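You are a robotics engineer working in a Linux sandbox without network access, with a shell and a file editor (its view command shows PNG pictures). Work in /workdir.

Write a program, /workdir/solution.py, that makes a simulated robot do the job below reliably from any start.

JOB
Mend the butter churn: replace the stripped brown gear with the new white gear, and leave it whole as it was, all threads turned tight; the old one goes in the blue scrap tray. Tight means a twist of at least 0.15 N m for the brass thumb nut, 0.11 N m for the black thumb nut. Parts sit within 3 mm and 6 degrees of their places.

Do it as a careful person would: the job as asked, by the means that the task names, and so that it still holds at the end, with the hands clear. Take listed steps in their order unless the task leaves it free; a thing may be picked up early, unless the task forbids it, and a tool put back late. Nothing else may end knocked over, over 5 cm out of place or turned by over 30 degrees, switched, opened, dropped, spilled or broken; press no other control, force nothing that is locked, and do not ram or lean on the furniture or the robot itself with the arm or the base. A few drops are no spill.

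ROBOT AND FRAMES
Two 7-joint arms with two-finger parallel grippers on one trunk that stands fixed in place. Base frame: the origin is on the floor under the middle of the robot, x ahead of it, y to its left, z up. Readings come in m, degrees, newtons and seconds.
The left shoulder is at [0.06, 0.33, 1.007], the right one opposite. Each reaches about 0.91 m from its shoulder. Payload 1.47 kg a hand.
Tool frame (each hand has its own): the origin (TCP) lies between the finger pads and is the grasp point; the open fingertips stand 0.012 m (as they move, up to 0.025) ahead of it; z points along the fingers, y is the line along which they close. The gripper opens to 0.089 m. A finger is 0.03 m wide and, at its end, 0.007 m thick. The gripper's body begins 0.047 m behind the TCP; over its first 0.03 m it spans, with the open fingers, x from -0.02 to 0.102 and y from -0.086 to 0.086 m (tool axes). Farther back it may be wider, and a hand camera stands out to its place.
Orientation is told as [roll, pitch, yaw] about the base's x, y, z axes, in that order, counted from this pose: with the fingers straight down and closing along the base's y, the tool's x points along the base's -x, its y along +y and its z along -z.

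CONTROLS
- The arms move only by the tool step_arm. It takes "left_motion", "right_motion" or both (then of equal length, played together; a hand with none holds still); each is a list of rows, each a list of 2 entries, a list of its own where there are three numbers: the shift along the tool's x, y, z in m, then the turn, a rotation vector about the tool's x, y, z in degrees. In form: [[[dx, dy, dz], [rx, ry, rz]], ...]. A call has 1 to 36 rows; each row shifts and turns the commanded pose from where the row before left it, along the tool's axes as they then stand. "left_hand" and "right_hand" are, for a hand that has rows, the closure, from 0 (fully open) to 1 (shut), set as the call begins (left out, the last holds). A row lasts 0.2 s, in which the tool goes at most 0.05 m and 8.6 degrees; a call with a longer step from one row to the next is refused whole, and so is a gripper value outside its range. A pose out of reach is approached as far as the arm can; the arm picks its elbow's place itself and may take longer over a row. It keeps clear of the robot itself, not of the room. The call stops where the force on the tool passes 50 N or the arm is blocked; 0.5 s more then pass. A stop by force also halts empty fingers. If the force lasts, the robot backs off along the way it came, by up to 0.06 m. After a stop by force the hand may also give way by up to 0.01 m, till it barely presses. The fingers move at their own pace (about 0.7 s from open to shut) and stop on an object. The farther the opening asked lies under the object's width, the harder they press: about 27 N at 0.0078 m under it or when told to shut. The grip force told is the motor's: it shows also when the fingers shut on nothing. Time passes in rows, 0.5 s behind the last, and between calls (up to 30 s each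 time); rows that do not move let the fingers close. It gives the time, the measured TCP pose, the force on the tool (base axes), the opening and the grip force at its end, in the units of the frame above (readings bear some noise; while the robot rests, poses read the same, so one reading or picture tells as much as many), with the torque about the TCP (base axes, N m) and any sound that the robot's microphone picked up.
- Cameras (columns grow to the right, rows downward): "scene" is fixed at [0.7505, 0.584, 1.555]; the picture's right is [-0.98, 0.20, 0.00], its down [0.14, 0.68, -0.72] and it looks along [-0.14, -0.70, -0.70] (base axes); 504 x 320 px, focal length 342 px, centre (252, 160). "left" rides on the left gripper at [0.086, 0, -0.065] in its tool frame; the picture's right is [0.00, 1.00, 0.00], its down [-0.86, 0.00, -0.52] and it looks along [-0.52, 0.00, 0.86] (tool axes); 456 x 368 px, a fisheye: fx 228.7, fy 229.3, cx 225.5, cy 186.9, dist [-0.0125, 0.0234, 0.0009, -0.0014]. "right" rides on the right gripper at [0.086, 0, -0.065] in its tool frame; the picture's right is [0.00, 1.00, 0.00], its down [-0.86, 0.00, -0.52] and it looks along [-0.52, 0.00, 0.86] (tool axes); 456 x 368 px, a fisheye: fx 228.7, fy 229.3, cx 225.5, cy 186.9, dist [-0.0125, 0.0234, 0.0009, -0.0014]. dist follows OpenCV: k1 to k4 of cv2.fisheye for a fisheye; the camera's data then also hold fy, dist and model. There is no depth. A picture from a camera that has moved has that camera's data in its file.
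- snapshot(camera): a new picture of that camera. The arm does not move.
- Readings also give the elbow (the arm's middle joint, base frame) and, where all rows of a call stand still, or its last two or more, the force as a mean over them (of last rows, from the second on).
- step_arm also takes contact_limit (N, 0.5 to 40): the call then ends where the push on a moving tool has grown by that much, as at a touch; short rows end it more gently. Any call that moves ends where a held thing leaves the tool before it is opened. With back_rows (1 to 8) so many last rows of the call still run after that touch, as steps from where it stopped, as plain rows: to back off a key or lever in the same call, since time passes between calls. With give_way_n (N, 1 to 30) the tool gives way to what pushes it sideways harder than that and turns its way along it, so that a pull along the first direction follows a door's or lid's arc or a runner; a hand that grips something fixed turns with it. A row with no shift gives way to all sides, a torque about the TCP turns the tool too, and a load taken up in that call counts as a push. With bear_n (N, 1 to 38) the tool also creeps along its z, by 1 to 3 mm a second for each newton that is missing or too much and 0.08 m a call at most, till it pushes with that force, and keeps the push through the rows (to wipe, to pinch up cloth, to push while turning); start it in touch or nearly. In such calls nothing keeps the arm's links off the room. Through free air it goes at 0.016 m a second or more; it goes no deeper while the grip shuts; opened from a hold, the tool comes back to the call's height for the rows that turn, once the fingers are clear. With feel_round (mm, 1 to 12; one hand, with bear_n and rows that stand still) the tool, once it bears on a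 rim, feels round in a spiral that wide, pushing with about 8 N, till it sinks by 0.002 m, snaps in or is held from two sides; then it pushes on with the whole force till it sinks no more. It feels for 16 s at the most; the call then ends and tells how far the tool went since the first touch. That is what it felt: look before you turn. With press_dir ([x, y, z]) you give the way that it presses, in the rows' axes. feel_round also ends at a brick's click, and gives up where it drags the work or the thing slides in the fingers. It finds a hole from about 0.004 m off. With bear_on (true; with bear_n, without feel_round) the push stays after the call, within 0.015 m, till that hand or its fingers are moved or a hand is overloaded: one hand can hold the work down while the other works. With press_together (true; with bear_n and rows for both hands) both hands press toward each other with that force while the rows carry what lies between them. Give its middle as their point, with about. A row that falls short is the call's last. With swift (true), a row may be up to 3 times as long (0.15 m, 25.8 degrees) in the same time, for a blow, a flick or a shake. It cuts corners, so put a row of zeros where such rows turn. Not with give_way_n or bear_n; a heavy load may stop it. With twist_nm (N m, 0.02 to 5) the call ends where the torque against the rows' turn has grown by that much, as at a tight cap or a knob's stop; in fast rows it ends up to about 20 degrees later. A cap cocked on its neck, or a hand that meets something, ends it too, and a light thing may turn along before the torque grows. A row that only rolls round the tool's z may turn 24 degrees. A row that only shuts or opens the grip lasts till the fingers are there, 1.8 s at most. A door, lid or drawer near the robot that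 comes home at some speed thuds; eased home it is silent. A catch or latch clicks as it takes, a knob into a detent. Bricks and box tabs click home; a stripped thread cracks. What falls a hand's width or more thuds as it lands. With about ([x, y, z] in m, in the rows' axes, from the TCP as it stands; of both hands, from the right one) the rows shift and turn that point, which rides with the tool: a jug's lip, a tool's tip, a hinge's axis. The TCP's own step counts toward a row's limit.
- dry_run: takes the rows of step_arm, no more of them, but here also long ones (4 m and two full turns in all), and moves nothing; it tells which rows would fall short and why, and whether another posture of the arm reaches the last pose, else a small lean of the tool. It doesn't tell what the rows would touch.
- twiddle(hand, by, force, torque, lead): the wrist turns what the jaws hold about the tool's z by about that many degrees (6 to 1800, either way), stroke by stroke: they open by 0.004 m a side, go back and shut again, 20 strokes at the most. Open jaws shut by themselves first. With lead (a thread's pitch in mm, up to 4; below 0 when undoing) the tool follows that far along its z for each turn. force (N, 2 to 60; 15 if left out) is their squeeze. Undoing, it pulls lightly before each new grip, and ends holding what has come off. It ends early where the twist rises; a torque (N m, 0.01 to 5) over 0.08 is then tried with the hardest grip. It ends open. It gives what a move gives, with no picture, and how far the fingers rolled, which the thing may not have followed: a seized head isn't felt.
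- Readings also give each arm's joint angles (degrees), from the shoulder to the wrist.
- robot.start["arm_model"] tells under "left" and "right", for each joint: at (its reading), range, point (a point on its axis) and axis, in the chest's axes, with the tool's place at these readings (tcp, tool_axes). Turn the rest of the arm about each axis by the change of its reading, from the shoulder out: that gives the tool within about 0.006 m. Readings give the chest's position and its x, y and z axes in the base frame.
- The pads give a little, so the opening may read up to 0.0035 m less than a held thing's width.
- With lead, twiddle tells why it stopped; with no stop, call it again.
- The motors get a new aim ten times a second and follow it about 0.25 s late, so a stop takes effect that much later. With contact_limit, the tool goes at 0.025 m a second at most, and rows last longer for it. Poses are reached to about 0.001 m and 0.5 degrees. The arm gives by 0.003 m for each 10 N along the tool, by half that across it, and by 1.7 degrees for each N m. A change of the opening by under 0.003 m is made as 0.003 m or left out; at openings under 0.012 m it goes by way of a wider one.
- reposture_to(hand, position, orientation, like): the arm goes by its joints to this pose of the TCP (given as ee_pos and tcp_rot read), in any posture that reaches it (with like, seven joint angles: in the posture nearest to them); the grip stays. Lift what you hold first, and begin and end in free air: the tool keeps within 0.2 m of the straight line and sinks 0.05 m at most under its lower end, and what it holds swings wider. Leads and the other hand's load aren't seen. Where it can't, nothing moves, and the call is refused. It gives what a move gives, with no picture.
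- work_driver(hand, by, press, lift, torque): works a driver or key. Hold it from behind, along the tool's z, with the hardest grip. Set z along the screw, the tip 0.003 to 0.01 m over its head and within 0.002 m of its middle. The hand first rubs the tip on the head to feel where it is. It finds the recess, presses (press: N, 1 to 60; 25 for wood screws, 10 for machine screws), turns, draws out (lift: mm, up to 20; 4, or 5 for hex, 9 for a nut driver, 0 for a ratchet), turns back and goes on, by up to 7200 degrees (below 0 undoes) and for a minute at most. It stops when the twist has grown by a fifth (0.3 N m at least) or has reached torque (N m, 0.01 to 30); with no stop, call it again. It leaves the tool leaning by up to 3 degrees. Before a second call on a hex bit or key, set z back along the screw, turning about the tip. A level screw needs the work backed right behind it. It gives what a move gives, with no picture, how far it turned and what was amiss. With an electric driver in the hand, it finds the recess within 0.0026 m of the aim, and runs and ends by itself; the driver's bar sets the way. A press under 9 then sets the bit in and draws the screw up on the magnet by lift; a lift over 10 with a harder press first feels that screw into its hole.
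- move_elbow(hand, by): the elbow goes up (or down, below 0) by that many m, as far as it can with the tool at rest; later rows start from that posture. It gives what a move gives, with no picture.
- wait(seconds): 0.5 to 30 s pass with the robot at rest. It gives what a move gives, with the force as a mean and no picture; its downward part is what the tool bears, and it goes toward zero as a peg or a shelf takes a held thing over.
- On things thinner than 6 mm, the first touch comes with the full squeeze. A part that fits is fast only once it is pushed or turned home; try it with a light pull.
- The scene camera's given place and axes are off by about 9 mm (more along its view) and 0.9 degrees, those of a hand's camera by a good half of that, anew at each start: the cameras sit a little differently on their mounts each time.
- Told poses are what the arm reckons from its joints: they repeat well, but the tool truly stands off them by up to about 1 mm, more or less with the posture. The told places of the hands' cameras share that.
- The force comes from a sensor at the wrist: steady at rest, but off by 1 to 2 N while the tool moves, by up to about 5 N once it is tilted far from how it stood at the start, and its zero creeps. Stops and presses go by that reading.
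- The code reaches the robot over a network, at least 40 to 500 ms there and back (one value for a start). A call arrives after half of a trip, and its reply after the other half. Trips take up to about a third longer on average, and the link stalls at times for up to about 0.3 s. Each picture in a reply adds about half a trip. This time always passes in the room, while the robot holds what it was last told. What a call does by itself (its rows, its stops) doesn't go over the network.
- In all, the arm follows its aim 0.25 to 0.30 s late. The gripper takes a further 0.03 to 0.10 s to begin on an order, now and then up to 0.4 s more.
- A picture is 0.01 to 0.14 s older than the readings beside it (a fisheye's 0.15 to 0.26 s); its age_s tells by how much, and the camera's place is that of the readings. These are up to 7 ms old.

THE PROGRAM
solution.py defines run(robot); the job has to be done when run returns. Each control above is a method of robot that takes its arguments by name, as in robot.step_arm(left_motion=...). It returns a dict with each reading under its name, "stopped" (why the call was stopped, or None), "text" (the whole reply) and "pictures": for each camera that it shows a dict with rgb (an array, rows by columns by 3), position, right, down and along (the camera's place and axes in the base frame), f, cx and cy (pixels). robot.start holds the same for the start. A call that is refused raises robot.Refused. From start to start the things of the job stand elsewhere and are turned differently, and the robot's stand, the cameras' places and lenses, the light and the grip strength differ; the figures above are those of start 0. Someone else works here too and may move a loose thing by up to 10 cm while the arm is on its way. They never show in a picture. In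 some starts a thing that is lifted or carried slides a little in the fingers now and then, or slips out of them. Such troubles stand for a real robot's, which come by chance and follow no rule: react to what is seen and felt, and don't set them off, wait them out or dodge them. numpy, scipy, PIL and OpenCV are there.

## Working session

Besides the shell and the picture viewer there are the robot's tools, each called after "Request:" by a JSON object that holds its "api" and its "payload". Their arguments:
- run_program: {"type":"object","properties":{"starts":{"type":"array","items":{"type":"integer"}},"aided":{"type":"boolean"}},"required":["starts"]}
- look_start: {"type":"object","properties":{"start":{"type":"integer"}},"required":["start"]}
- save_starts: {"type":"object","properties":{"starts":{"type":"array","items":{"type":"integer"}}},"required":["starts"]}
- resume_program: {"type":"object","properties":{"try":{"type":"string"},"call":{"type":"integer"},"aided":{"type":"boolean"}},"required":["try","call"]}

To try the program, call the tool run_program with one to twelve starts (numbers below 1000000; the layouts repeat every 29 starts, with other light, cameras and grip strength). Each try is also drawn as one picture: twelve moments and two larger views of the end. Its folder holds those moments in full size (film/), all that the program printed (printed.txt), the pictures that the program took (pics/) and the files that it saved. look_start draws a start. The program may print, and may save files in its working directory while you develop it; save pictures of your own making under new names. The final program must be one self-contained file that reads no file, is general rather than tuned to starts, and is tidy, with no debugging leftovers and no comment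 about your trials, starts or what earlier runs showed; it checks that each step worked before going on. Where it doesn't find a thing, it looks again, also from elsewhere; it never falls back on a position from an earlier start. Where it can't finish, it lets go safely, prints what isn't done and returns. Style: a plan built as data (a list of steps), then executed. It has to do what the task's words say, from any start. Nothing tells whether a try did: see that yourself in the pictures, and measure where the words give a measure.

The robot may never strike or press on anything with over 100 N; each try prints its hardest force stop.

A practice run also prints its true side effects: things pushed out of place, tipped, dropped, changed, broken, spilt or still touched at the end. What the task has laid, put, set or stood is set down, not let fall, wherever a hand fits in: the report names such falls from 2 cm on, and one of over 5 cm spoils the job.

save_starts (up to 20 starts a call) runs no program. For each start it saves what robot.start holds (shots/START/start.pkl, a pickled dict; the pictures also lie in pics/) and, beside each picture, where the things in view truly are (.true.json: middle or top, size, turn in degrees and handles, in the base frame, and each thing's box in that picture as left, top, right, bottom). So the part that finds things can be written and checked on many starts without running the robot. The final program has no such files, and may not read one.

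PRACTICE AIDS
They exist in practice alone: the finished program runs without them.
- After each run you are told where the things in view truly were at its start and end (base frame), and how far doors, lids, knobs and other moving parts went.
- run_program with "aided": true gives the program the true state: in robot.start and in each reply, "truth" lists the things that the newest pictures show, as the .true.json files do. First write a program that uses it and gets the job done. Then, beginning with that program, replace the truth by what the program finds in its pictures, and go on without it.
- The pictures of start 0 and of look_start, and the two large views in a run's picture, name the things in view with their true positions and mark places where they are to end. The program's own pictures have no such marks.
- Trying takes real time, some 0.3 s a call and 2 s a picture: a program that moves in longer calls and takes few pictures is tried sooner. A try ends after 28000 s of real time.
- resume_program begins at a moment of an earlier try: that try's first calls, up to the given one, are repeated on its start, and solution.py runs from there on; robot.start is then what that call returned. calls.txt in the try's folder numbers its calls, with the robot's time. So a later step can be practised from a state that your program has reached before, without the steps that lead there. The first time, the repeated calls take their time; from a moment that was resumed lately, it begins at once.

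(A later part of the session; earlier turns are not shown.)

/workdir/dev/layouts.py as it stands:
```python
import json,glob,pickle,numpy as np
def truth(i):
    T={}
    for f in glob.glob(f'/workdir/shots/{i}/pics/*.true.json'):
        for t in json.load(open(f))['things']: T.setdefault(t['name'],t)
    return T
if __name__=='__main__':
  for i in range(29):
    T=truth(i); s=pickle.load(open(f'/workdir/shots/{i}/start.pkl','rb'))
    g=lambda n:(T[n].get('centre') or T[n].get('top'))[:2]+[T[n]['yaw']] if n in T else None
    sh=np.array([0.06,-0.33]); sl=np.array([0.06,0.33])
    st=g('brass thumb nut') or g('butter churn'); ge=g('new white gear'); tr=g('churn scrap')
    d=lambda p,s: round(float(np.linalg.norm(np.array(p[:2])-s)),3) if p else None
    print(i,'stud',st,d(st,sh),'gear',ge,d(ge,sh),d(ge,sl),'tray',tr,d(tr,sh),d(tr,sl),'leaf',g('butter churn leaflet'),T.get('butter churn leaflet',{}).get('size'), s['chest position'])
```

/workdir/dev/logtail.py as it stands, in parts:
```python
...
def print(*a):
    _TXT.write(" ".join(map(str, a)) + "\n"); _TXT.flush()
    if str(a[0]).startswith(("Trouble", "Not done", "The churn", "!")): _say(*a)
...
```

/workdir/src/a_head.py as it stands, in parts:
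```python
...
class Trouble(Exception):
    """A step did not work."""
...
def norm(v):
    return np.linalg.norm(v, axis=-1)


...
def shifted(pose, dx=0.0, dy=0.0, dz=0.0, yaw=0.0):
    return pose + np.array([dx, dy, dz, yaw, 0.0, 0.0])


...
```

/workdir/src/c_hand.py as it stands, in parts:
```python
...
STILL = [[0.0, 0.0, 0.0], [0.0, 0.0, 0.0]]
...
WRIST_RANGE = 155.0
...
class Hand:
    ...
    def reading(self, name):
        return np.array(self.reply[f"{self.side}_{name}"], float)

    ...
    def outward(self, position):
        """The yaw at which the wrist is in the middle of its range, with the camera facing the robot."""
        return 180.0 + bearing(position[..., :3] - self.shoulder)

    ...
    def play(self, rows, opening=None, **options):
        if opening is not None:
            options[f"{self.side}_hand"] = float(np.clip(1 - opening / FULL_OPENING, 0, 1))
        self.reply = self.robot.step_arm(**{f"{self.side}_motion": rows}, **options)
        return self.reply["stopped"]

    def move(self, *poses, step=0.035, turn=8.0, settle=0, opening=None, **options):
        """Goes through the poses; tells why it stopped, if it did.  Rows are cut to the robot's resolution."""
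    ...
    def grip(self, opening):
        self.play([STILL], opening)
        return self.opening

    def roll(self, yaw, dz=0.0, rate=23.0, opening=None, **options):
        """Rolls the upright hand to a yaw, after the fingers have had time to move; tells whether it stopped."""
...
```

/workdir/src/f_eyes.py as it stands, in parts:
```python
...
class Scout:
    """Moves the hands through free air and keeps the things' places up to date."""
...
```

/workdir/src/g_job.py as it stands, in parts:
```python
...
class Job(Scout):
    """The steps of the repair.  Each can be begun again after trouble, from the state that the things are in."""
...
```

```bash
cd /workdir && cat src/g_job.py src/h_run.py dev/logtail.py dev/short.py dev/env.py dev/build.py
```

```text
# ---------------------------------------------------------------- the job

TILTS = (0.0, 15.0, 24.0, 31.0, 38.0, 45.0)
ALL_ROUND = np.arange(0.0, 360.0, 15.0)


class Job(Scout):
    """The steps of the repair.  Each can be begun again after trouble, from the state that the things are in."""

    def get_ready(self):
        for hand in (self.left, self.right):
            hand.straighten()

    def take_measure(self):
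        """Calibrates the right camera on the churn, and feels the churn's height."""
        nut = self.things["black nut"]
        views = self.calibrate(self.right, self.churn, free=(0, 1, 2, 3))
        place = self.churn.place + [0, 0, self.feel_top(nut, 0.012), 0]
        self.room.table_z = place[2]
        self.note(self.churn, fit(views, self.marks(self.churn), place, spans=(3, 1.5, 1.5), calibrate=True)[0])

    def feel_top(self, nut, doubt):
        """Touches a nut on the churn with the shut fingertips; tells how far it is above its seat."""
        hand = self.right
        top = point_of(self.seat_of(nut), z=nut.height + tips_ahead(0.0))
        self.go(hand, tool_pose(top + doubt * UP, hand.wrist_yaw(top, hand.aim[3])), opening=0.0, ignore=[nut], settle=1)
        before = hand.reading("force")[2]
        if not hand.feel(-2 * doubt, 2.5, step=0.0015):
            hand.move(shifted(hand.aim, dz=2 * doubt))
            raise Trouble(f"the {nut.name} isn't felt")
        above = hand.pose[2] - top[2]
        hand.move(shifted(hand.aim, dz=0.008))
        return above

    # ------------------------------------------------------------ on the table

    def grasp(self, hand, thing, position, tilt, yaws=ALL_ROUND, load=NO_LOAD):
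        """The best pose round a thing that stands at a position, or None."""
        poses, scores = self.room.grasps(hand, thing, position, np.asarray(yaws, float), tilt, load)
        return poses[np.argmax(scores)] if scores.max() > 0 else None

    def seize(self, hand, thing):
        hand.grip(0.0)
        if abs(hand.opening - thing.width) > 0.003:
            self.release(hand, thing)
            raise Trouble(f"the {hand.side} hand has missed the {thing.name}")

    def release(self, hand, thing, back=0.03):
        hand.grip(wide_for(thing))
        self.check(hand, hand.move(backed(hand.aim, back)))

    def come_down(self, hand, thing, pose, distance):
        """Brings the open fingers round a thing."""
        self.go(hand, backed(pose, distance), opening=wide_for(thing), settle=1)
        if hand.move(pose, step=0.005, contact_limit=5, settle=1):
            hand.move(backed(hand.aim, distance))
            raise Trouble(f"something is in the way of the fingers at the {thing.name}")

    def pick(self, hand, thing, tilt=0.0):
        def plan():
            yaws = ALL_ROUND if thing.round else thing.place[3] + self.turns_for(thing)
            pose = next((p for p in (self.grasp(hand, thing, thing.place[:3], tilt, part) for part in (yaws[:1], yaws)
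                                     if part is yaws or not thing.round) if p is not None), None)
            if pose is None:
                raise Trouble(f"the {hand.side} hand can't get at the {thing.name}")
            return pose

        self.locate(hand, thing, plan()[3], 0.16)
        pose = plan()
        centring = 45.0 * (thing.round and not tilt)
        self.come_down(hand, thing, shifted(pose, yaw=centring), min(thing.height, 0.04) + 0.015)
        self.seize(hand, thing)
        if centring:
            hand.roll(pose[3] - centring, opening=thing.width + 0.012)
            self.seize(hand, thing)
            thing.place[:2] = hand.pose[:2]
        hand.take(thing)
        hand.hold[1] = 0.0
        self.check(hand, hand.move(shifted(hand.aim, dz=0.025), step=0.0125))

    def turns_for(self, thing):
        """The hand's yaws against a thing's own with which the wrist can have it on the churn."""
        seat = self.seat_of(thing)
        return np.array([turn for turn in (0.0, 180.0)
                         if abs(wrap(seat[3] + turn - self.right.outward(seat))) <= WRIST_RANGE + 8])

    def put(self, hand, position, yaw, where="table"):
        """Sets the held thing down by touch."""
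        thing, hover = hand.held, 0.033 if where == "tray" else 0.025
        pose = hand.poses_for(position, np.array(yaw))
        self.go(hand, shifted(pose, dz=hover))
        touched = hand.feel(-hover - 0.008, 3, step=0.004)
        self.check(hand)
        if not touched or hand.held_place[2] > position[2] + 0.008:
            hand.move(shifted(pose, dz=hover))
            raise Trouble(f"the {thing.name} doesn't come to rest where it should")
        hand.give_up(where)
        thing.place[2] = position[2]
        self.release(hand, thing, min(thing.height, 0.04) + 0.015)

    def lay_aside(self, hand):
        """Sets what the hand holds on a free spot to the churn's right, from where it can be taken again."""
        thing, tilt = hand.held, hand.hold[4]
        near = self.churn.place + [-0.03, -0.17, 0, 0] if hand is self.right else hand.aim
        for spot in self.room.spots(hand, thing, near)[:150]:
            pose = self.grasp(hand, thing, spot, tilt, load=hand.load)
            if pose is not None:
                return self.put(hand, spot, pose[3])
        raise Trouble(f"there is no room for the {thing.name}")

    def relay_for(self, gear, end):
        """A spot where the upright right hand can have a gear, with a hand and tilt that reach it and the end."""
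        ways = [(self.room.grasps(hand, gear, end, ALL_ROUND, tilt)[1].max(), hand, tilt)
                for tilt in TILTS for hand in (self.right, self.left)]
        ways.sort(key=lambda way: 0.3 * way[2] + 4 * (not way[1].calibrated) - 1000 * way[0])
        ways = [way[1:] for way in ways if way[0] > 0][:4]
        for spot in self.room.spots(self.right, gear, end)[:240:2] if ways else []:
            if self.grasp(self.right, gear, spot, 0.0) is not None:
                for hand, tilt in ways:
                    if self.grasp(hand, gear, spot, tilt) is not None:
                        return spot, hand, tilt
        raise Trouble(f"the {gear.name} can't be brought where it has to go")

    def ready(self, hand):
        if not hand.calibrated:
            self.calibrate(hand, self.tray)

    def fetch(self, name):
        """Moves a gear to where the right hand can take it upright, unless it stands there."""
        gear = self.things[name]
        if self.grasp(self.right, gear, gear.place[:3], 0.0) is None:
            spot, hand, tilt = self.relay_for(gear, gear.place[:3])
            self.ready(hand)
            self.pick(hand, gear, tilt)
            self.put(hand, spot, self.grasp(hand, gear, spot, tilt)[3])

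    def scrap(self, name):
        """Takes a gear off the churn and stands it in the tray, by way of the table where the tray is far."""
        gear, hand = self.things[name], self.right
        if gear.where == "churn":
            self.take_off(gear)
        if gear.where == "hand" and self.tray_pose(hand, gear, 0.0) is None:
            spot = self.relay_for(gear, self.tray_floor())[0]
            self.put(hand, spot, self.grasp(hand, gear, spot, 0.0)[3])
        if gear.where == "table":
            hand, tilt = self.carrier(gear)
            self.ready(hand)
            self.pick(hand, gear, tilt)
        self.locate(hand, self.tray, height=0.22)
        pose = self.tray_pose(hand, gear, hand.hold[4])
        if pose is None:
            raise Trouble("the tray is out of reach")
        self.put(hand, self.tray_floor(), pose[3], "tray")

    def tray_floor(self):
        return point_of(self.tray.place, z=TRAY_FLOOR)

    def tray_pose(self, hand, gear, tilt):
        return self.grasp(hand, gear, self.tray_floor(), tilt)

    def carrier(self, gear):
        """The hand and tilt with the most room both at a gear and at the tray."""
        def merit(way):
            room = min(self.room.grasps(way[0], gear, end, ALL_ROUND, way[1])[1].max()
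                       for end in (gear.place[:3], self.tray_floor()))
            return 1000 * room - 0.3 * way[1] - 4 * (not way[0].calibrated) - 100 * (room <= 0)

        return max(product((self.right, self.left), TILTS), key=merit)

    # ------------------------------------------------------------ on the churn

    def seat_pose(self, thing, yaw):
        position = point_of(self.seat_of(thing), z=thing.grip_z)
        return tool_pose(position, self.right.wrist_yaw(position, yaw))

    def remove(self, name):
        thing = self.things[name]
        if thing.where == "churn":
            self.take_off(thing)
        if thing.where == "hand":
            self.lay_aside(self.right)

    def take_off(self, thing):
        hand = self.right
        view = self.locate(hand, self.churn)
        if thing is self.crank:
            self.read_crank(view)
        seat = self.seat_of(thing)
        if thing.round:
            yaw = hand.outward(seat) - WRIST_RANGE * bool(thing.pitch)
        else:
            yaw = seat[3] + self.turns_for(thing)[0]
        self.come_down(hand, thing, self.seat_pose(thing, yaw), min(thing.height, 0.035) + 0.004)
        self.seize(hand, thing)
        if thing.pitch:
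            self.unscrew(thing)
        thing.place[2] = hand.pose[2] - thing.grip_z
        hand.take(thing)
        start = hand.aim
        stuck = hand.feel(seat[2] + thing.lift + 0.007 - thing.place[2], 8, step=0.005)
        self.check(hand)
        if stuck:
            hand.move(start, step=0.005, contact_limit=8)
            hand.give_up("churn")
            self.release(hand, thing)
            raise Trouble(f"the {thing.name} doesn't come off")

    def read_crank(self, view):
        """Notes which way the crank points on the churn."""
        seat = self.seat_of(self.crank)
        cells = grid(seat - 0.1, seat + 0.1, 0.002, seat[2])
        score, place = search([view], self.crank.marks, cells, np.arange(0.0, 360.0, 5.0), norm(cells - seat[:3]) < 0.002)
        place, _ = fit([view], self.crank.marks, np.r_[seat[:3], place[3]], free=(3,))
        self.crank_turn = wrap(place[3] - self.churn.place[3])
        self.note(self.churn, self.churn.place)

    def on_thread(self):
        """Tugs lightly at the nut in the hand."""
        hand, start = self.right, self.right.aim
        fast = hand.feel(0.0025, 2.5, step=0.0005)
        hand.move(start)
        return fast

    def unscrew(self, nut):
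        hand = self.right
        middle = hand.outward(hand.aim)
        for stroke in range(16):
            hand.roll(middle + WRIST_RANGE, dz=nut.pitch * 2 * WRIST_RANGE / 360)
            if stroke >= 4 and not self.on_thread():
                return
            hand.roll(middle - WRIST_RANGE, opening=nut.width + 0.012)
            self.seize(hand, nut)
        self.release(hand, nut)
        raise Trouble(f"the {nut.name} doesn't come off its thread")

    def install(self, name):
        thing, hand = self.things[name], self.right
        if thing is self.crank:
            self.square_gear()
        self.fetch(name) if thing.solids[0] is DISC else None
        self.pick(hand, thing)
        self.insert(thing)
        hand.give_up("churn")
        self.note(self.churn, self.churn.place)
        if thing.pitch:
            self.screw_down(thing)
        self.release(hand, thing, min(thing.height, 0.035) + 0.004)

    def insert(self, thing):
        """Lowers the held thing into its seat.  Where it stands on an edge, the likeliest other place is tried."""
        hand, seat = self.right, self.seat_of(thing)
        yaw = hand.outward(seat) if thing.round else seat[3] - hand.hold[3]
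        self.locate(hand, self.churn, yaw + 45.0 * bool(thing.pitch))
        seat = self.seat_of(thing)
        yaw = hand.outward(seat) + WRIST_RANGE * bool(thing.pitch) if thing.round else seat[3] - hand.hold[3]
        home = hand.poses_for(seat[:3], hand.wrist_yaw(seat, yaw))
        self.go(hand, shifted(home, dz=thing.lift + 0.007))
        depth, force, play = (thing.lift - 0.0025, 3, 0.0006) if thing.pitch else (0.002, 9, 0.001)
        offsets = grid([-0.004] * 2, [0.0041] * 2, 0.0001)[..., :2]
        belief, offset = np.exp(-0.5 * (norm(offsets) / 0.0012) ** 2), np.zeros(2)
        for _ in range(24 if thing.pitch else 8):
            self.check(hand, hand.move(shifted(home, *offset, dz=thing.lift + 0.003), settle=2))
            tried = hand.pose[:2] - home[:2]
            hand.feel(-thing.lift - 0.003 - 0.003, force, step=0.002 if thing.pitch else 0.004)
            self.check(hand)
            if hand.pose[2] - home[2] < depth:
                return
            hand.move(shifted(home, *offset, dz=thing.lift + 0.003), step=0.01)
            belief *= 0.05 + ramp(norm(offsets - tried), 0.7 * play, 1.4 * play)
            chance = ndimage.gaussian_filter(belief, 0.6 * play / 0.0001)
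            offset = offsets[np.unravel_index(np.argmax(chance), chance.shape)]
        hand.move(shifted(home, dz=thing.lift + 0.007))
        raise Trouble(f"the {thing.name} doesn't go on")

    def square_gear(self):
        """Turns the gear's square so that its flats lie along the churn, as the crank's will."""
        hand, gear = self.right, self.things["white gear"]
        self.locate(hand, self.churn)
        seat = self.seat_of(gear)
        yaw = hand.outward(seat) + wrap(seat[3] - hand.outward(seat), 90.0)
        pose = tool_pose(point_of(seat, z=SQUARE.bottom + 0.002 + tips_ahead(SQUARE.width)), yaw)
        self.come_down(hand, gear, pose, 0.03)
        if hand.grip(0.0) > SQUARE.width + 0.0015:
            hand.roll(yaw + 40, opening=0.032)
            hand.grip(0.0)
            hand.roll(yaw, rate=10)
        flat = abs(hand.opening - SQUARE.width) < 0.0015
        self.release(hand, gear)
        if not flat:
            raise Trouble("the fingers don't find the flats of the gear")

    def screw_down(self, nut):
        hand = self.right
        axis, middle, turns = hand.aim[:2].copy(), hand.outward(hand.aim), 0.0
        for stroke in range(14):
            start = hand.aim[3]
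            if stroke < 2:
                seated = hand.roll(middle - WRIST_RANGE, bear_n=4, twist_nm=0.08)
            else:
                seated = hand.roll(middle - WRIST_RANGE, dz=-nut.pitch * 2 * WRIST_RANGE / 360, twist_nm=0.07)
            turns += (start - hand.aim[3]) / 360
            print("stroke", stroke, seated, round(turns, 2), hand.pose.round(4), hand.reading("force"), hand.reading("ft_torque"))
            if seated and turns > 4:
                break
            hand.move(np.r_[axis, hand.aim[2:4], 0.0, 0.0], opening=nut.width + 0.012, settle=2)
            hand.roll(middle + WRIST_RANGE)
            self.seize(hand, nut)
        self.tighten(nut)

    def tighten(self, nut):
        hand = self.right
        pose = np.r_[hand.aim[:2], self.seat_of(nut)[2] + nut.grip_z, hand.outward(hand.aim) + 60, 0.0, 0.0]
        hand.grip(nut.width + 0.012)
        hand.roll(pose[3])
        hand.move(pose, settle=1)
        self.seize(hand, nut)
        for _ in range(12):
            hand.roll(hand.aim[3] - 6, rate=2)
            print("twist", hand.pose[3].round(1), hand.reading("ft_torque"), hand.opening)

    def clear_hands(self):
        self.go(self.right, self.right.rest)
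PLAN = [
    ("straighten the arms", Job.get_ready),
    ("survey the table", Job.survey),
    ("measure the churn", Job.take_measure),
    ("take off the black nut", Job.remove, "black nut"),
    ("take off the crank", Job.remove, "crank"),
    ("take off the brass nut", Job.remove, "brass nut"),
    ("take off the cover", Job.remove, "cover"),
    ("put the brown gear in the tray", Job.scrap, "brown gear"),
    ("fit the white gear", Job.install, "white gear"),
    ("fit the cover", Job.install, "cover"),
    ("screw on the brass nut", Job.install, "brass nut"),
    ("fit the crank", Job.install, "crank"),
    ("screw on the black nut", Job.install, "black nut"),
    ("take the hands away", Job.clear_hands)]
ATTEMPTS = 1


def run(robot):
    job = Job(robot)
    for number, (title, step, *arguments) in enumerate(PLAN):
        for _ in range(ATTEMPTS):
            try:
                step(job, *arguments)
                break
            except (Trouble, robot.Refused) as trouble:
                print(f"Trouble at '{title}': {trouble}")
        else:
            print("Not done:", "; ".join(entry[0] for entry in PLAN[number:]))
            return
    print("The churn is mended.")
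# ---- development only: logging
import pickle, sys, time, traceback, builtins, copy
_LOG, _TXT = [], open("trace.txt", "w")
_say = builtins.print
def print(*a):
    _TXT.write(" ".join(map(str, a)) + "\n"); _TXT.flush()
    if str(a[0]).startswith(("Trouble", "Not done", "The churn", "!")): _say(*a)
np.set_printoptions(precision=4, suppress=True, linewidth=220)
_NAMES = {"white gear": "new white gear", "brown gear": "stripped brown gear", "cover": "gear cover", "crank": "churn crank", "brass nut": "brass thumb nut", "black nut": "black thumb nut", "tray": "blue scrap tray", "churn": "butter churn"}
_JOB = []
class _Spy:
    def __init__(self, robot): self._r, self.start, self.Refused, self.n, self.t = robot, robot.start, robot.Refused, 0, 0
    def __getattr__(self, name):
        def call(**k):
            r = getattr(self._r, name)(**k); self.n += 1
            side = k.get("hand") or ("left" if "left_motion" in k else "right")
            who = [f.name for f in traceback.extract_stack()[:-1] if f.filename.endswith("solution.py") and not f.name.startswith(("_", "<", "run", "play"))]
            if "time" in r:
                self.t = r["time"]; g = lambda n: np.array(r.get(f"{side}_{n}", []))
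                opts = {a: b for a, b in k.items() if "motion" not in a and a not in ("like", "position", "orientation")}
                rows = len(k.get(side + "_motion", []))
                extra = [l for l in r["text"].split("\n") if "sound" in l or "heard" in l]
                print(f"#{self.n} t{self.t:.0f} {side[0]} {'>'.join(who[-3:])} {rows}r {opts} p{g('ee_pos')} r{g('tcp_rot')} F{g('force')} T{g('ft_torque')} w{g('gripper_width')} j3 {g('joint angles')[2]}", (r["stopped"] or "")[:70], *extra)
            else:
                job = _JOB[0]; hand = getattr(job, k["camera"])
                _LOG.append(dict(n=self.n, who=who, side=hand.side, pic=r["pictures"][hand.side], truth=r.get("truth") or [], pose=hand.pose, opening=hand.opening, mount=hand.mount.copy(), held=hand.held and hand.held.name, hold=copy.copy(hand.hold), free=free_view(hand), table_z=job.room.table_z,
                                 things={n: (t.where, copy.copy(t.place)) for n, t in job.things.items()}))
                print(f"#{self.n} snap {len(_LOG) - 1} {'>'.join(who[-4:])}", *[f"[{t['name'].split()[-2][:5]}{t['name'].split()[-1][:1]} {t['centre']} {t['yaw']:.0f} {t['tilt']}]".replace(", ", " ") for t in _LOG[-1]["truth"] if "centre" in t])
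            return r
        return call
_note = Scout.note
def _noting(self, thing, place):
    if place is not thing.place: print("   note", thing.name, place)
    return _note(self, thing, place)
Scout.note = _noting
_search, _fit = search, fit
def search(*a, **k):
    r = _search(*a, **k); print("   search", round(float(r[0]), 2), r[1]); return r
def fit(*a, **k):
    r = _fit(*a, **k); print("   fit", round(r[1], 2), r[0], a[0][0].mount if k.get("calibrate") else ""); return r
_init = Scout.__init__
def _initing(self, robot): _JOB.append(self); _init(self, robot)
Scout.__init__ = _initing
_run = run
def run(robot):
    spy = _Spy(robot)
    try:
        _run(spy)
    finally:
        job = _JOB[0]
        pickle.dump(dict(log=_LOG, start={k: v for k, v in robot.start.items() if k != "pictures"}), open("log.pkl", "wb"))
PLAN = PLAN[:3]
import pickle,sys,time,glob,os
exec(''.join(open(f).read() for f in sorted(glob.glob('/workdir/src/*.py'))))
np.set_printoptions(precision=4,suppress=True,linewidth=200)
def tr(entry,name):
    l=[t for t in entry['truth'] if t['name']==name]
    return l[0] if l else None
def draw(view,marks,place,span=1.5,scale=4,pad=12):
    e=edges(view,marks,place,span)
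    px=view.pixels(e[:,:3]@yawed(place[3]).T+place[:3])
    if len(px)==0: return np.zeros((50,50,3),'u1')
    lo=np.maximum(px.min(0).astype(int)-pad,0); hi=px.max(0).astype(int)+pad
    im=cv2.resize(np.ascontiguousarray(view.picture['rgb'][lo[1]:hi[1],lo[0]:hi[0],::-1]),None,fx=scale,fy=scale,interpolation=cv2.INTER_CUBIC)
    for p,q,w in zip(px,e[:,3:5],e[:,7]):
        cv2.circle(im,tuple(((p-lo+0.5)*scale*16).astype(int)),20,(0,255,0),-1,cv2.LINE_AA,4)
        if w>0.3: cv2.circle(im,tuple(((q-lo+0.5)*scale*16).astype(int)),14,(255,0,0),-1,cv2.LINE_AA,4)
    return im
def sheet(ims,path='/tmp/m.png',width=2000):
    rows=[[]]
    for im in ims:
        if sum(i.shape[1] for i in rows[-1])+im.shape[1]>width and rows[-1]: rows.append([])
        rows[-1].append(im)
    H=sum(max(i.shape[0] for i in r) for r in rows); W=np.zeros((H,max(sum(i.shape[1] for i in r) for r in rows),3),'u1'); y=0
    for r in rows:
        x=0
        for i in r: W[y:y+i.shape[0],x:x+i.shape[1]]=i; x+=i.shape[1]
        y+=max(i.shape[0] for i in r)
    cv2.imwrite(path,W)
import sys,glob
parts=sys.argv[1:]
src=''.join(open(f).read().rstrip('\n')+'\n\n\n' for f in parts).rstrip('\n')+'\n'
open('/workdir/solution.py','w').write(src)
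compile(src,'solution.py','exec'); print(len(src.splitlines()),'lines')
```

```bash
cd /workdir && python3 dev/build.py src/*.py dev/logtail.py && python3 dev/layouts.py | head -40
```

```text
1295 lines
0 stud [0.626, -0.19, -106.0] 0.583 gear [0.843, 0.022, 73.0] 0.858 0.841 tray [0.619, 0.16, -95.0] 0.743 0.584 leaf None None [-0.0001, -0.0, 1.007]
1 stud [0.71, -0.175, -106.0] 0.668 gear [0.797, 0.103, -151.0] 0.855 0.771 tray [0.674, 0.277, -86.0] 0.863 0.616 leaf None None [0.0001, 0.0, 1.0071]
2 stud [0.74, -0.331, -142.0] 0.68 gear [0.888, -0.11, -100.0] 0.857 0.938 tray [0.644, 0.11, -56.0] 0.731 0.624 leaf None None [-0.0002, 0.0001, 1.0071]
3 stud [0.604, -0.124, -67.0] 0.582 gear [0.754, -0.137, 127.0] 0.72 0.836 tray [0.807, 0.213, -118.0] 0.924 0.756 leaf None None [0.0001, -0.0, 1.007]
4 stud [0.669, -0.222, -89.0] 0.619 gear [0.802, 0.001, -166.0] 0.812 0.812 tray [0.706, 0.305, -90.0] 0.906 0.646 leaf None None [-0.0001, -0.0001, 1.0071]
5 stud [0.687, -0.194, -127.0] 0.642 gear [0.849, -0.252, -127.0] 0.793 0.98 tray [0.74, 0.189, -98.0] 0.855 0.694 leaf None None [0.0001, -0.0, 1.007]
6 stud [0.699, -0.198, -87.0] 0.652 gear [0.675, 0.093, -60.0] 0.746 0.659 tray [0.752, 0.402, -91.0] 1.007 0.696 leaf None None [0.0, -0.0002, 1.007]
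7 stud [0.682, -0.21, -72.0] 0.633 gear [0.868, -0.075, 40.0] 0.847 0.904 tray [0.679, 0.186, -117.0] 0.806 0.636 leaf None None [0.0001, 0.0, 1.007]
8 stud [0.641, -0.105, -49.0] 0.623 gear [0.768, 0.092, 35.0] 0.824 0.747 tray [0.767, 0.219, 175.0] 0.895 0.716 leaf None None [-0.0, -0.0, 1.0068]
9 stud [0.69, -0.203, -102.0] 0.643 gear [0.784, 0.1, -91.0] 0.842 0.76 tray [0.71, 0.285, -95.0] 0.895 0.652 leaf None None [-0.0, -0.0002, 1.007]
10 stud [0.67, -0.119, -84.0] 0.645 gear [0.612, 0.147, -83.0] 0.73 0.582 tray [0.822, 0.266, -96.0] 0.967 0.765 leaf None None [0.0001, 0.0001, 1.0069]
11 stud [0.605, -0.103, -87.0] 0.59 gear [0.731, -0.204, 178.0] 0.683 0.858 tray [0.602, 0.197, -85.0] 0.756 0.558 leaf None None [-0.0, -0.0001, 1.007]
12 stud [0.696, -0.319, -98.0] 0.636 gear [0.72, 0.01, 23.0] 0.742 0.733 tray [0.762, 0.192, -104.0] 0.875 0.715 leaf None None [-0.0001, 0.0, 1.0071]
13 stud [0.661, -0.05, -73.0] 0.663 gear [0.623, -0.21, -142.0] 0.576 0.78 tray [0.812, 0.171, -108.0] 0.904 0.769 leaf None None [0.0001, -0.0, 1.007]
14 stud [0.692, -0.166, -134.0] 0.653 gear [0.59, -0.391, -30.0] 0.533 0.895 tray [0.629, 0.104, -122.0] 0.716 0.612 leaf None None [0.0002, 0.0001, 1.0071]
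15 stud [0.645, -0.142, -76.0] 0.614 gear [0.671, 0.094, -156.0] 0.744 0.655 tray [0.646, 0.209, -79.0] 0.796 0.598 leaf None None [0.0001, 0.0001, 1.007]
16 stud [0.689, -0.12, -102.0] 0.663 gear [0.749, -0.271, 83.0] 0.692 0.914 tray [0.625, 0.078, -58.0] 0.697 0.619 leaf None None [0.0001, -0.0001, 1.007]
17 stud [0.723, -0.167, -103.0] 0.683 gear [0.853, -0.109, 47.0] 0.823 0.906 tray [0.717, 0.314, -105.0] 0.92 0.657 leaf None None [0.0001, -0.0002, 1.0071]
18 stud [0.692, -0.202, -83.0] 0.645 gear [0.665, -0.011, 115.0] 0.684 0.694 tray [0.638, 0.26, -108.0] 0.826 0.582 leaf None None [0.0, -0.0001, 1.0072]
19 stud [0.682, -0.248, -99.0] 0.627 gear [0.808, 0.037, 47.0] 0.833 0.803 tray [0.652, 0.159, -78.0] 0.768 0.616 leaf None None [-0.0001, -0.0002, 1.0069]
20 stud [0.69, -0.099, -87.0] 0.671 gear [0.776, 0.141, 130.0] 0.857 0.741 tray [0.695, 0.36, -75.0] 0.938 0.636 leaf None None [-0.0001, -0.0, 1.0069]
21 stud [0.67, -0.146, -60.0] 0.637 gear [0.666, -0.328, -135.0] 0.606 0.895 tray [0.677, 0.158, -93.0] 0.787 0.641 leaf None None [0.0001, -0.0001, 1.0069]
22 stud [0.679, -0.033, -113.0] 0.687 gear [0.737, -0.224, -172.0] 0.685 0.875 tray [0.606, 0.219, -111.0] 0.774 0.557 leaf None None [-0.0, -0.0001, 1.007]
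23 stud [0.633, -0.098, -61.0] 0.618 gear [0.803, -0.01, -124.0] 0.809 0.817 tray [0.739, 0.267, -123.0] 0.904 0.682 leaf None None [0.0002, 0.0001, 1.0071]
24 stud [0.675, -0.024, -110.0] 0.687 gear [0.848, 0.102, 49.0] 0.899 0.82 tray [0.662, 0.239, -57.0] 0.828 0.609 leaf None None [0.0001, -0.0001, 1.0071]
25 stud [0.629, -0.141, -95.0] 0.6 gear [0.743, 0.023, -8.0] 0.769 0.749 tray [0.779, 0.281, -106.0] 0.944 0.721 leaf None None [-0.0002, -0.0001, 1.007]
26 stud [0.724, -0.222, -101.0] 0.673 gear [0.745, -0.052, -133.0] 0.739 0.784 tray [0.692, 0.225, -75.0] 0.841 0.641 leaf None None [0.0002, 0.0001, 1.007]
27 stud [0.668, -0.202, -102.0] 0.621 gear [0.709, -0.418, 15.0] 0.655 0.99 tray [0.649, 0.173, -116.0] 0.775 0.61 leaf None None [-0.0001, -0.0001, 1.0071]
28 stud [0.641, -0.117, -111.0] 0.619 gear [0.794, -0.173, 41.0] 0.751 0.89 tray [0.651, 0.206, -117.0] 0.798 0.604 leaf None None [-0.0001, -0.0, 1.0069]
```

Request:
{"api": "run_program", "payload": {"starts": [29], "aided": true}}

```text
start 29: the program ran to its end; ended at 106 s after 43 calls; force stops 0; side effects: none; picture: runs/020_start29/film.png
truly, at the start (base frame, m): butter churn middle [0.626, -0.189, 0.855], turned -106.0 degrees; new white gear middle [0.843, 0.022, 0.77], turned 73.0 degrees; gear cover middle [0.615, -0.227, 0.917], turned -106.0 degrees; churn crank middle [0.6, -0.281, 0.963], turned -106.0 degrees; brass thumb nut middle [0.626, -0.19, 0.929], turned -106.0 degrees; black thumb nut middle [0.609, -0.251, 0.969], turned -106.0 degrees; stripped brown gear middle [0.609, -0.251, 0.93], turned -106.0 degrees; churn scrap top [0.619, 0.16, 0.744], turned -95.0 degrees; blue scrap tray middle [0.619, 0.16, 0.751], turned -95.0 degrees
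truly, at the end (base frame, m): butter churn middle [0.624, -0.194, 0.855], turned -109.0 degrees; new white gear middle [0.843, 0.022, 0.77], turned 73.0 degrees; gear cover middle [0.611, -0.232, 0.917], turned -109.0 degrees; churn crank middle [0.593, -0.286, 0.963], turned -108.0 degrees; brass thumb nut middle [0.623, -0.196, 0.929], turned -109.0 degrees; black thumb nut middle [0.603, -0.255, 0.973], turned 3.0 degrees; stripped brown gear middle [0.603, -0.255, 0.93], turned -108.0 degrees; churn scrap top [0.619, 0.16, 0.744], turned -95.0 degrees
Trouble at 'take off the black nut': the black nut doesn't come off
Not done: take off the black nut; take off the crank; take off the brass nut; take off the cover; put the brown gear in the tray; fit the white gear; fit the cover; screw on the brass nut; fit the crank; screw on the black nut; take the hands away
```

```bash
cd /workdir && cut -c1-260 runs/020_start29/trace.txt | tail -45
```

```text
#14 snap 5 take_measure>calibrate>locate>snap [buttec [0.626 -0.189 0.855] -106 0] [whiteg [0.843 0.022 0.77] 73 0] [gearc [0.615 -0.227 0.917] -106 0] [churnc [0.6 -0.281 0.963] -106 3] [thumbn [0.626 -0.19 0.929] -106 0] [thumbn [0.609 -0.251 0.969] -106 0] 
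   search 0.85 [  0.6153  -0.2244   0.7336 255.    ]
   fit 0.88 [  0.6145  -0.2244   0.7336 253.8615] 
   note churn [  0.6145  -0.2244   0.7336 253.8615]
#15 t36 r locate>go>move 13r {} p[ 0.6134 -0.297   1.0356] r[  0.    0.1 -89.3] F[-0.4  0.   0. ] T[ 0.   -0.07  0.  ] w0.0887 j3 11.7 
#16 snap 6 take_measure>calibrate>locate>snap [buttec [0.626 -0.189 0.855] -106 0] [whiteg [0.843 0.022 0.77] 73 0] [gearc [0.615 -0.227 0.917] -106 0] [churnc [0.6 -0.281 0.963] -106 3] [thumbn [0.626 -0.19 0.929] -106 0] [thumbn [0.609 -0.251 0.969] -106 0] 
   search 0.69 [  0.6205  -0.2224   0.7336 255.    ]
   fit 0.89 [  0.6212  -0.2228   0.7336 253.7377] 
   note churn [  0.6212  -0.2228   0.7336 253.7377]
   fit 0.91 [  0.6169  -0.2199   0.7347 252.7413] [-0.0038 -0.0032 -0.0015 -0.1135 -0.5912  0.9048  0.0979]
   note churn [  0.6169  -0.2199   0.7347 252.7413]
#17 t39 r feel_top>go>move 5r {'right_hand': 1.0} p[ 0.6071 -0.2499  1.0081] r[  0.    0.1 -89.3] F[-0.2  0.  -0.2] T[ 0.   -0.04  0.  ] w0.0 j3 13.4 
#18 t42 r feel_top>feel>move 17r {'contact_limit': 2.5} p[ 0.6072 -0.2498  1.0013] r[ -0.1   0.1 -89.3] F[-0.2 -0.1  0.9] T[0.   0.01 0.01] w0.0 j3 13.3 stopped in row 7 (right hand): the force on the tool changed by as muc
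#19 t43 r take_measure>feel_top>move 1r {} p[ 0.6073 -0.2498  1.009 ] r[  0.    0.1 -89.3] F[-0.2 -0.1 -0.1] T[ 0.01 -0.03  0.  ] w0.0 j3 13.4 
   fit 0.91 [  0.6169  -0.2199   0.7396 252.7816] [-0.0038 -0.0006 -0.0057 -0.1081 -0.5654  0.873   0.0982]
   note churn [  0.6169  -0.2199   0.7396 252.7816]
#20 t46 r locate>go>move 13r {} p[ 0.5498 -0.24    1.0413] r[  -0.1    0.2 -169. ] F[0.  0.2 0.2] T[-0.02  0.    0.  ] w0.0 j3 8.8 
#21 snap 7 remove>take_off>locate>snap [buttec [0.626 -0.189 0.855] -106 0] [whiteg [0.843 0.022 0.77] 73 0] [gearc [0.615 -0.227 0.917] -106 0] [churnc [0.6 -0.281 0.964] -106 3] [thumbn [0.626 -0.19 0.929] -106 0] [thumbn [0.609 -0.251 0.969] -106 0] [browng
   search 0.81 [  0.6189  -0.2199   0.7396 255.    ]
   fit 0.92 [  0.6168  -0.2195   0.7396 252.8742] 
   note churn [  0.6168  -0.2195   0.7396 252.8742]
#22 t53 r come_down>go>move 23r {'right_hand': 0.42567567567567566} p[ 0.6076 -0.2495  1.0084] r[ 0.2  0.1 33.4] F[-0.1  0.3  0. ] T[-0.05 -0.01  0.  ] w0.0513 j3 -2.4 
#23 t55 r take_off>come_down>move 5r {'contact_limit': 5} p[ 0.6077 -0.2493  0.9889] r[ 0.2  0.2 33.4] F[-0.2  0.1 -0.1] T[-0.02 -0.03  0.  ] w0.0513 j3 -2.4 
#24 t56 r take_off>seize>grip 1r {'right_hand': 1.0} p[ 0.6079 -0.2507  0.9891] r[ 0.1  0.  33.3] F[ 2.7 -1.4  0.1] T[ 0.02  0.01 -0.01] w0.0249 j3 -2.5 
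#25 t60 r take_off>unscrew>roll 14r {} p[ 0.6071 -0.2506  0.9898] r[  0.   -0.1 -16.4] F[-1. -3.  0.] T[-0.02 -0.05 -0.01] w0.0249 j3 32.1 
#26 t64 r take_off>unscrew>roll 18r {'right_hand': 0.5833333333333333} p[ 0.6073 -0.2494  0.9897] r[-0.1 -0.2 33.4] F[-0.4  0.1 -0.2] T[-0.01 -0.07  0.  ] w0.0377 j3 -3.8 
#27 t66 r unscrew>seize>grip 1r {'right_hand': 1.0} p[ 0.6079 -0.2505  0.9898] r[-0.2 -0.2 33.3] F[ 1.  -2.2  0.3] T[-0.01 -0.03 -0.02] w0.0249 j3 -3.9 
#28 t70 r take_off>unscrew>roll 14r {} p[ 0.6079 -0.251   0.9906] r[ -0.3  -0.2 -16.4] F[-0.1 -3.3  1.7] T[-0.2   0.02 -0.02] w0.0249 j3 30.5 
#29 t74 r take_off>unscrew>roll 18r {'right_hand': 0.5833333333333333} p[ 0.6078 -0.2491  0.9899] r[-0.1  0.1 33.2] F[-0.1  0.1  0.2] T[-0.01 -0.01  0.  ] w0.0368 j3 -4.9 
#30 t76 r unscrew>seize>grip 1r {'right_hand': 1.0} p[ 0.608  -0.2502  0.9904] r[-0.2  0.  33.2] F[ 2.5 -0.8  0.1] T[-0.04 -0.07  0.  ] w0.0249 j3 -4.9 
#31 t79 r take_off>unscrew>roll 14r {} p[ 0.6086 -0.2518  0.9911] r[ -0.4  -0.1 -16.3] F[ 1.4 -3.2  0. ] T[ 0.   -0.11 -0.02] w0.0249 j3 29.8 
#32 t84 r take_off>unscrew>roll 18r {'right_hand': 0.5833333333333333} p[ 0.6074 -0.2492  0.9914] r[ 0.  -0.2 33.1] F[-0.3  0.1 -0.2] T[-0.01 -0.04  0.  ] w0.0368 j3 -5.2 
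#33 t85 r unscrew>seize>grip 1r {'right_hand': 1.0} p[ 0.608  -0.2511  0.9916] r[ 0.  -0.2 33.1] F[ 1.7 -1.9 -0.1] T[-0.01 -0.01 -0.02] w0.0249 j3 -5.3 
#34 t89 r take_off>unscrew>roll 14r {} p[ 0.6081 -0.2523  0.9929] r[ -0.3  -0.3 -16.4] F[ 0.8 -3.6  1.3] T[ 0.05  0.01 -0.02] w0.0249 j3 29.7 
#35 t93 r take_off>unscrew>roll 18r {'right_hand': 0.5833333333333333} p[ 0.6075 -0.2492  0.9921] r[ 0.   0.1 33.3] F[-0.2  0.3 -0.2] T[-0.04 -0.03  0.  ] w0.0377 j3 -5.2 
#36 t94 r unscrew>seize>grip 1r {'right_hand': 1.0} p[ 0.608  -0.2516  0.9927] r[-0.1  0.  33.2] F[ 1.8 -2.1  0.2] T[-0.02 -0.01 -0.01] w0.0249 j3 -5.3 
#37 t98 r take_off>unscrew>roll 14r {} p[ 0.6083 -0.2529  0.9941] r[ -0.3  -0.3 -16.7] F[ 2.  -4.1  1.4] T[-0.3   0.05 -0.03] w0.0249 j3 29.6 
#38 t100 r on_thread>feel>move 5r {'contact_limit': 2.5} p[ 0.6075 -0.253   0.9941] r[ -0.6   0.  -16.5] F[ 1.3 -3.8 -1.4] T[-0.23 -0.01 -0.02] w0.0249 j3 29.6 
#39 t101 r unscrew>on_thread>move 1r {} p[ 0.6076 -0.253   0.994 ] r[ -0.6   0.  -16.6] F[ 0.8 -5.   1.7] T[-0.22  0.05  0.01] w0.0249 j3 29.6 
#40 t102 r take_off>feel>move 3r {'contact_limit': 8} p[ 0.6068 -0.251   0.9955] r[ -0.5   0.1 -16.4] F[-2.2 -1.8 -1.8] T[-0.03  0.09  0.02] w0.0249 j3 29.7 stopped in row 3 (right hand): the force on the tool changed by as muc
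#41 t103 r remove>take_off>move 1r {'contact_limit': 8} p[ 0.6072 -0.2515  0.9952] r[ -0.3   0.  -16.4] F[-2.4 -2.9 -0.1] T[-0.12  0.11  0.01] w0.0249 j3 29.7 
#42 t105 r take_off>release>grip 1r {'right_hand': 0.42567567567567566} p[ 0.6076 -0.2512  0.9954] r[ -0.4   0.  -16.4] F[-0.1  0.  -0.1] T[-0.01 -0.02  0.  ] w0.0513 j3 29.7 
#43 t106 r take_off>release>move 1r {} p[ 0.607  -0.2494  1.0231] r[ -0.4   0.  -16.3] F[ 0.  -0.2  0.1] T[ 0.03 -0.01  0.01] w0.0513 j3 29.9 
Trouble at 'take off the black nut': the black nut doesn't come off
Not done: take off the black nut; take off the crank; take off the brass nut; take off the cover; put the brown gear in the tray; fit the white gear; fit the cover; screw on the brass nut; fit the crank; screw on the black nut; take the hands away
```

```bash
cd /workdir && cat >> dev/logtail.py <<'EOF'
# checkpoints at the start of each step
_CKPT = {}
def _state(job):
    def hand(h): return {k: (v.name if isinstance(v, Thing) else copy.deepcopy(v)) for k, v in vars(h).items() if k not in ("robot", "reply")} | {"reply": {k: v for k, v in h.reply.items() if k not in ("pictures", "truth", "arm_model")}}
    simple = lambda o: {k: copy.deepcopy(v) for k, v in vars(o).items() if isinstance(v, (int, float, bool, np.ndarray, np.floating, type(None)))}
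    return dict(job=simple(job), room=simple(job.room), things={n: {"where": t.where, **simple(t)} for n, t in job.things.items()}, left=hand(job.left), right=hand(job.right))
def _wrapped(i, step):
    def _f(job, *a):
        _CKPT.setdefault(i, (job.robot.n, _state(job))); pickle.dump(_CKPT, open("ckpt.pkl", "wb"))
        print(f"== step {i} {step.__name__} {a}")
        return getattr(Job, step.__name__)(job, *a)
    return _f
PLAN = [(t, _wrapped(i, s), *a) for i, (t, s, *a) in enumerate(PLAN)]
_N0 = 0
EOF
sed -i 's/self.start, self.Refused, self.n, self.t = robot, robot.start, robot.Refused, 0, 0/self.start, self.Refused, self.n, self.t = robot, robot.start, robot.Refused, _N0, 0/' dev/logtail.py
cat > dev/resume.py <<'EOF'
"""usage: resume.py RUNDIR STEP [LAST] -> writes /tmp/res.py (tail), prints the call to resume at"""
import sys, pickle, base64, zlib, numpy as np
run, step = sys.argv[1], int(sys.argv[2]); last = int(sys.argv[3]) + 1 if len(sys.argv) > 3 else 99
n, state = pickle.load(open(f"/workdir/runs/{run}/ckpt.pkl", "rb"))[step]
start = pickle.load(open(f"/workdir/runs/{run}/log.pkl", "rb"))["start"]
for k in ("inland", "open"):
    if state["room"].get(k) is not None: state["room"][k] = state["room"][k].astype(np.float32)
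blob = base64.b64encode(zlib.compress(pickle.dumps((state, {k: start[k] for k in ("arm_model", "chest position")})))).decode()
open("/tmp/res.py", "w").write(f'''
import base64, zlib
_S, _START = pickle.loads(zlib.decompress(base64.b64decode("{blob}")))
_N0 = {n}
PLAN = PLAN[{step}:{last}]
_init2 = Scout.__init__
def _resuming(self, robot):
    robot.start = {{**_S["left"]["reply"], **_S["right"]["reply"], **robot.start, **_START}}
    _init2(self, robot)
    vars(self).update(_S["job"]); vars(self.room).update(_S["room"])
    for n, s in _S["things"].items():
        for k in ("where", "place"): setattr(self.things[n], k, s[k])
    for side in ("left", "right"):
        h = getattr(self, side); vars(h).update(_S[side]); h.held = h.held and self.things[h.held]
Scout.__init__ = _resuming
''')
print("resume at call", n)
EOF
cat > dev/x1.py <<'EOF'
def _truth(self):
    t = self.robot._r.snapshot(camera="scene")["truth"]
    print("   TRUTH", *[f"[{x['name'][:9]} {x['centre']} {x['yaw']:.1f}]" for x in t if x["name"] in ("butter churn", "black thumb nut")])
def _null(hand, tare):
    for _ in range(3):
        f = hand.reading("force") - tare
        if norm(f[:2]) < 0.7: break
        hand.move(shifted(hand.aim, *(f * 0.0003)), settle=1, swift=False)
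def unscrew(self, nut):
    hand = self.right
    middle = hand.outward(hand.aim)
    _truth(self)
    print("A: give way")
    hand.play([STILL] * 5, give_way_n=1); hand.aim = hand.pose
    for stroke in range(2):
        for part in (-50, 50, 155):
            before = hand.reading("joint angles")[6]
            hand.roll(middle + part, give_way_n=1); hand.aim = hand.pose
        hand.roll(middle - WRIST_RANGE, opening=nut.width + 0.012)
        hand.play([STILL] * 6, 0.0, give_way_n=1); hand.aim = hand.pose
        _truth(self)
    print("B: null")
    hand.grip(nut.width + 0.012); tare = hand.reading("force")
    hand.grip(0); _null(hand, tare)
    hand.roll(middle - WRIST_RANGE + 90, opening=nut.width + 0.012); tare = hand.reading("force")
    hand.grip(0); _null(hand, tare)
    for stroke in range(2):
        hand.roll(middle - WRIST_RANGE, opening=nut.width + 0.012); tare = hand.reading("force")
        hand.grip(0); _null(hand, tare)
        for part in (-77, 0, 77, 155):
            hand.roll(middle + part, dz=0.0002)
            _null(hand, tare)
        _truth(self)
    print("C: free rolls")
    hand.grip(nut.width + 0.012)
    for part in (77, 0, -77, -155, -77, 0, 77, 155):
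        hand.roll(middle + part)
    raise Trouble("end")
Job.unscrew = unscrew
EOF
python3 dev/build.py src/*.py dev/logtail.py dev/x1.py
```

```text
1350 lines
```

Request:
{"api": "run_program", "payload": {"starts": [29], "aided": true}}

```text
start 29: the program ran to its end; ended at 145 s after 77 calls; force stops 0; side effects: none; picture: runs/021_start29/film.png
truly, at the start (base frame, m): butter churn middle [0.626, -0.189, 0.855], turned -106.0 degrees; new white gear middle [0.843, 0.022, 0.77], turned 73.0 degrees; gear cover middle [0.615, -0.227, 0.917], turned -106.0 degrees; churn crank middle [0.6, -0.281, 0.963], turned -106.0 degrees; brass thumb nut middle [0.626, -0.19, 0.929], turned -106.0 degrees; black thumb nut middle [0.609, -0.251, 0.969], turned -106.0 degrees; stripped brown gear middle [0.609, -0.251, 0.93], turned -106.0 degrees; churn scrap top [0.619, 0.16, 0.744], turned -95.0 degrees; blue scrap tray middle [0.619, 0.16, 0.751], turned -95.0 degrees
truly, at the end (base frame, m): butter churn middle [0.626, -0.189, 0.855], turned -106.0 degrees; new white gear middle [0.843, 0.022, 0.77], turned 73.0 degrees; gear cover middle [0.615, -0.227, 0.917], turned -106.0 degrees; churn crank middle [0.599, -0.282, 0.963], turned -105.0 degrees; brass thumb nut middle [0.625, -0.191, 0.929], turned -106.0 degrees; black thumb nut middle [0.608, -0.251, 0.972], turned 52.0 degrees; stripped brown gear middle [0.608, -0.251, 0.93], turned -105.0 degrees; churn scrap top [0.619, 0.16, 0.744], turned -95.0 degrees; butter churn leaflet middle [1.032, -0.273, 0.873], turned -110.0 degrees
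Trouble at 'take off the black nut': end
Not done: take off the black nut; take off the crank; take off the brass nut; take off the cover; put the brown gear in the tray; fit the white gear; fit the cover; screw on the brass nut; fit the crank; screw on the black nut; take the hands away
```

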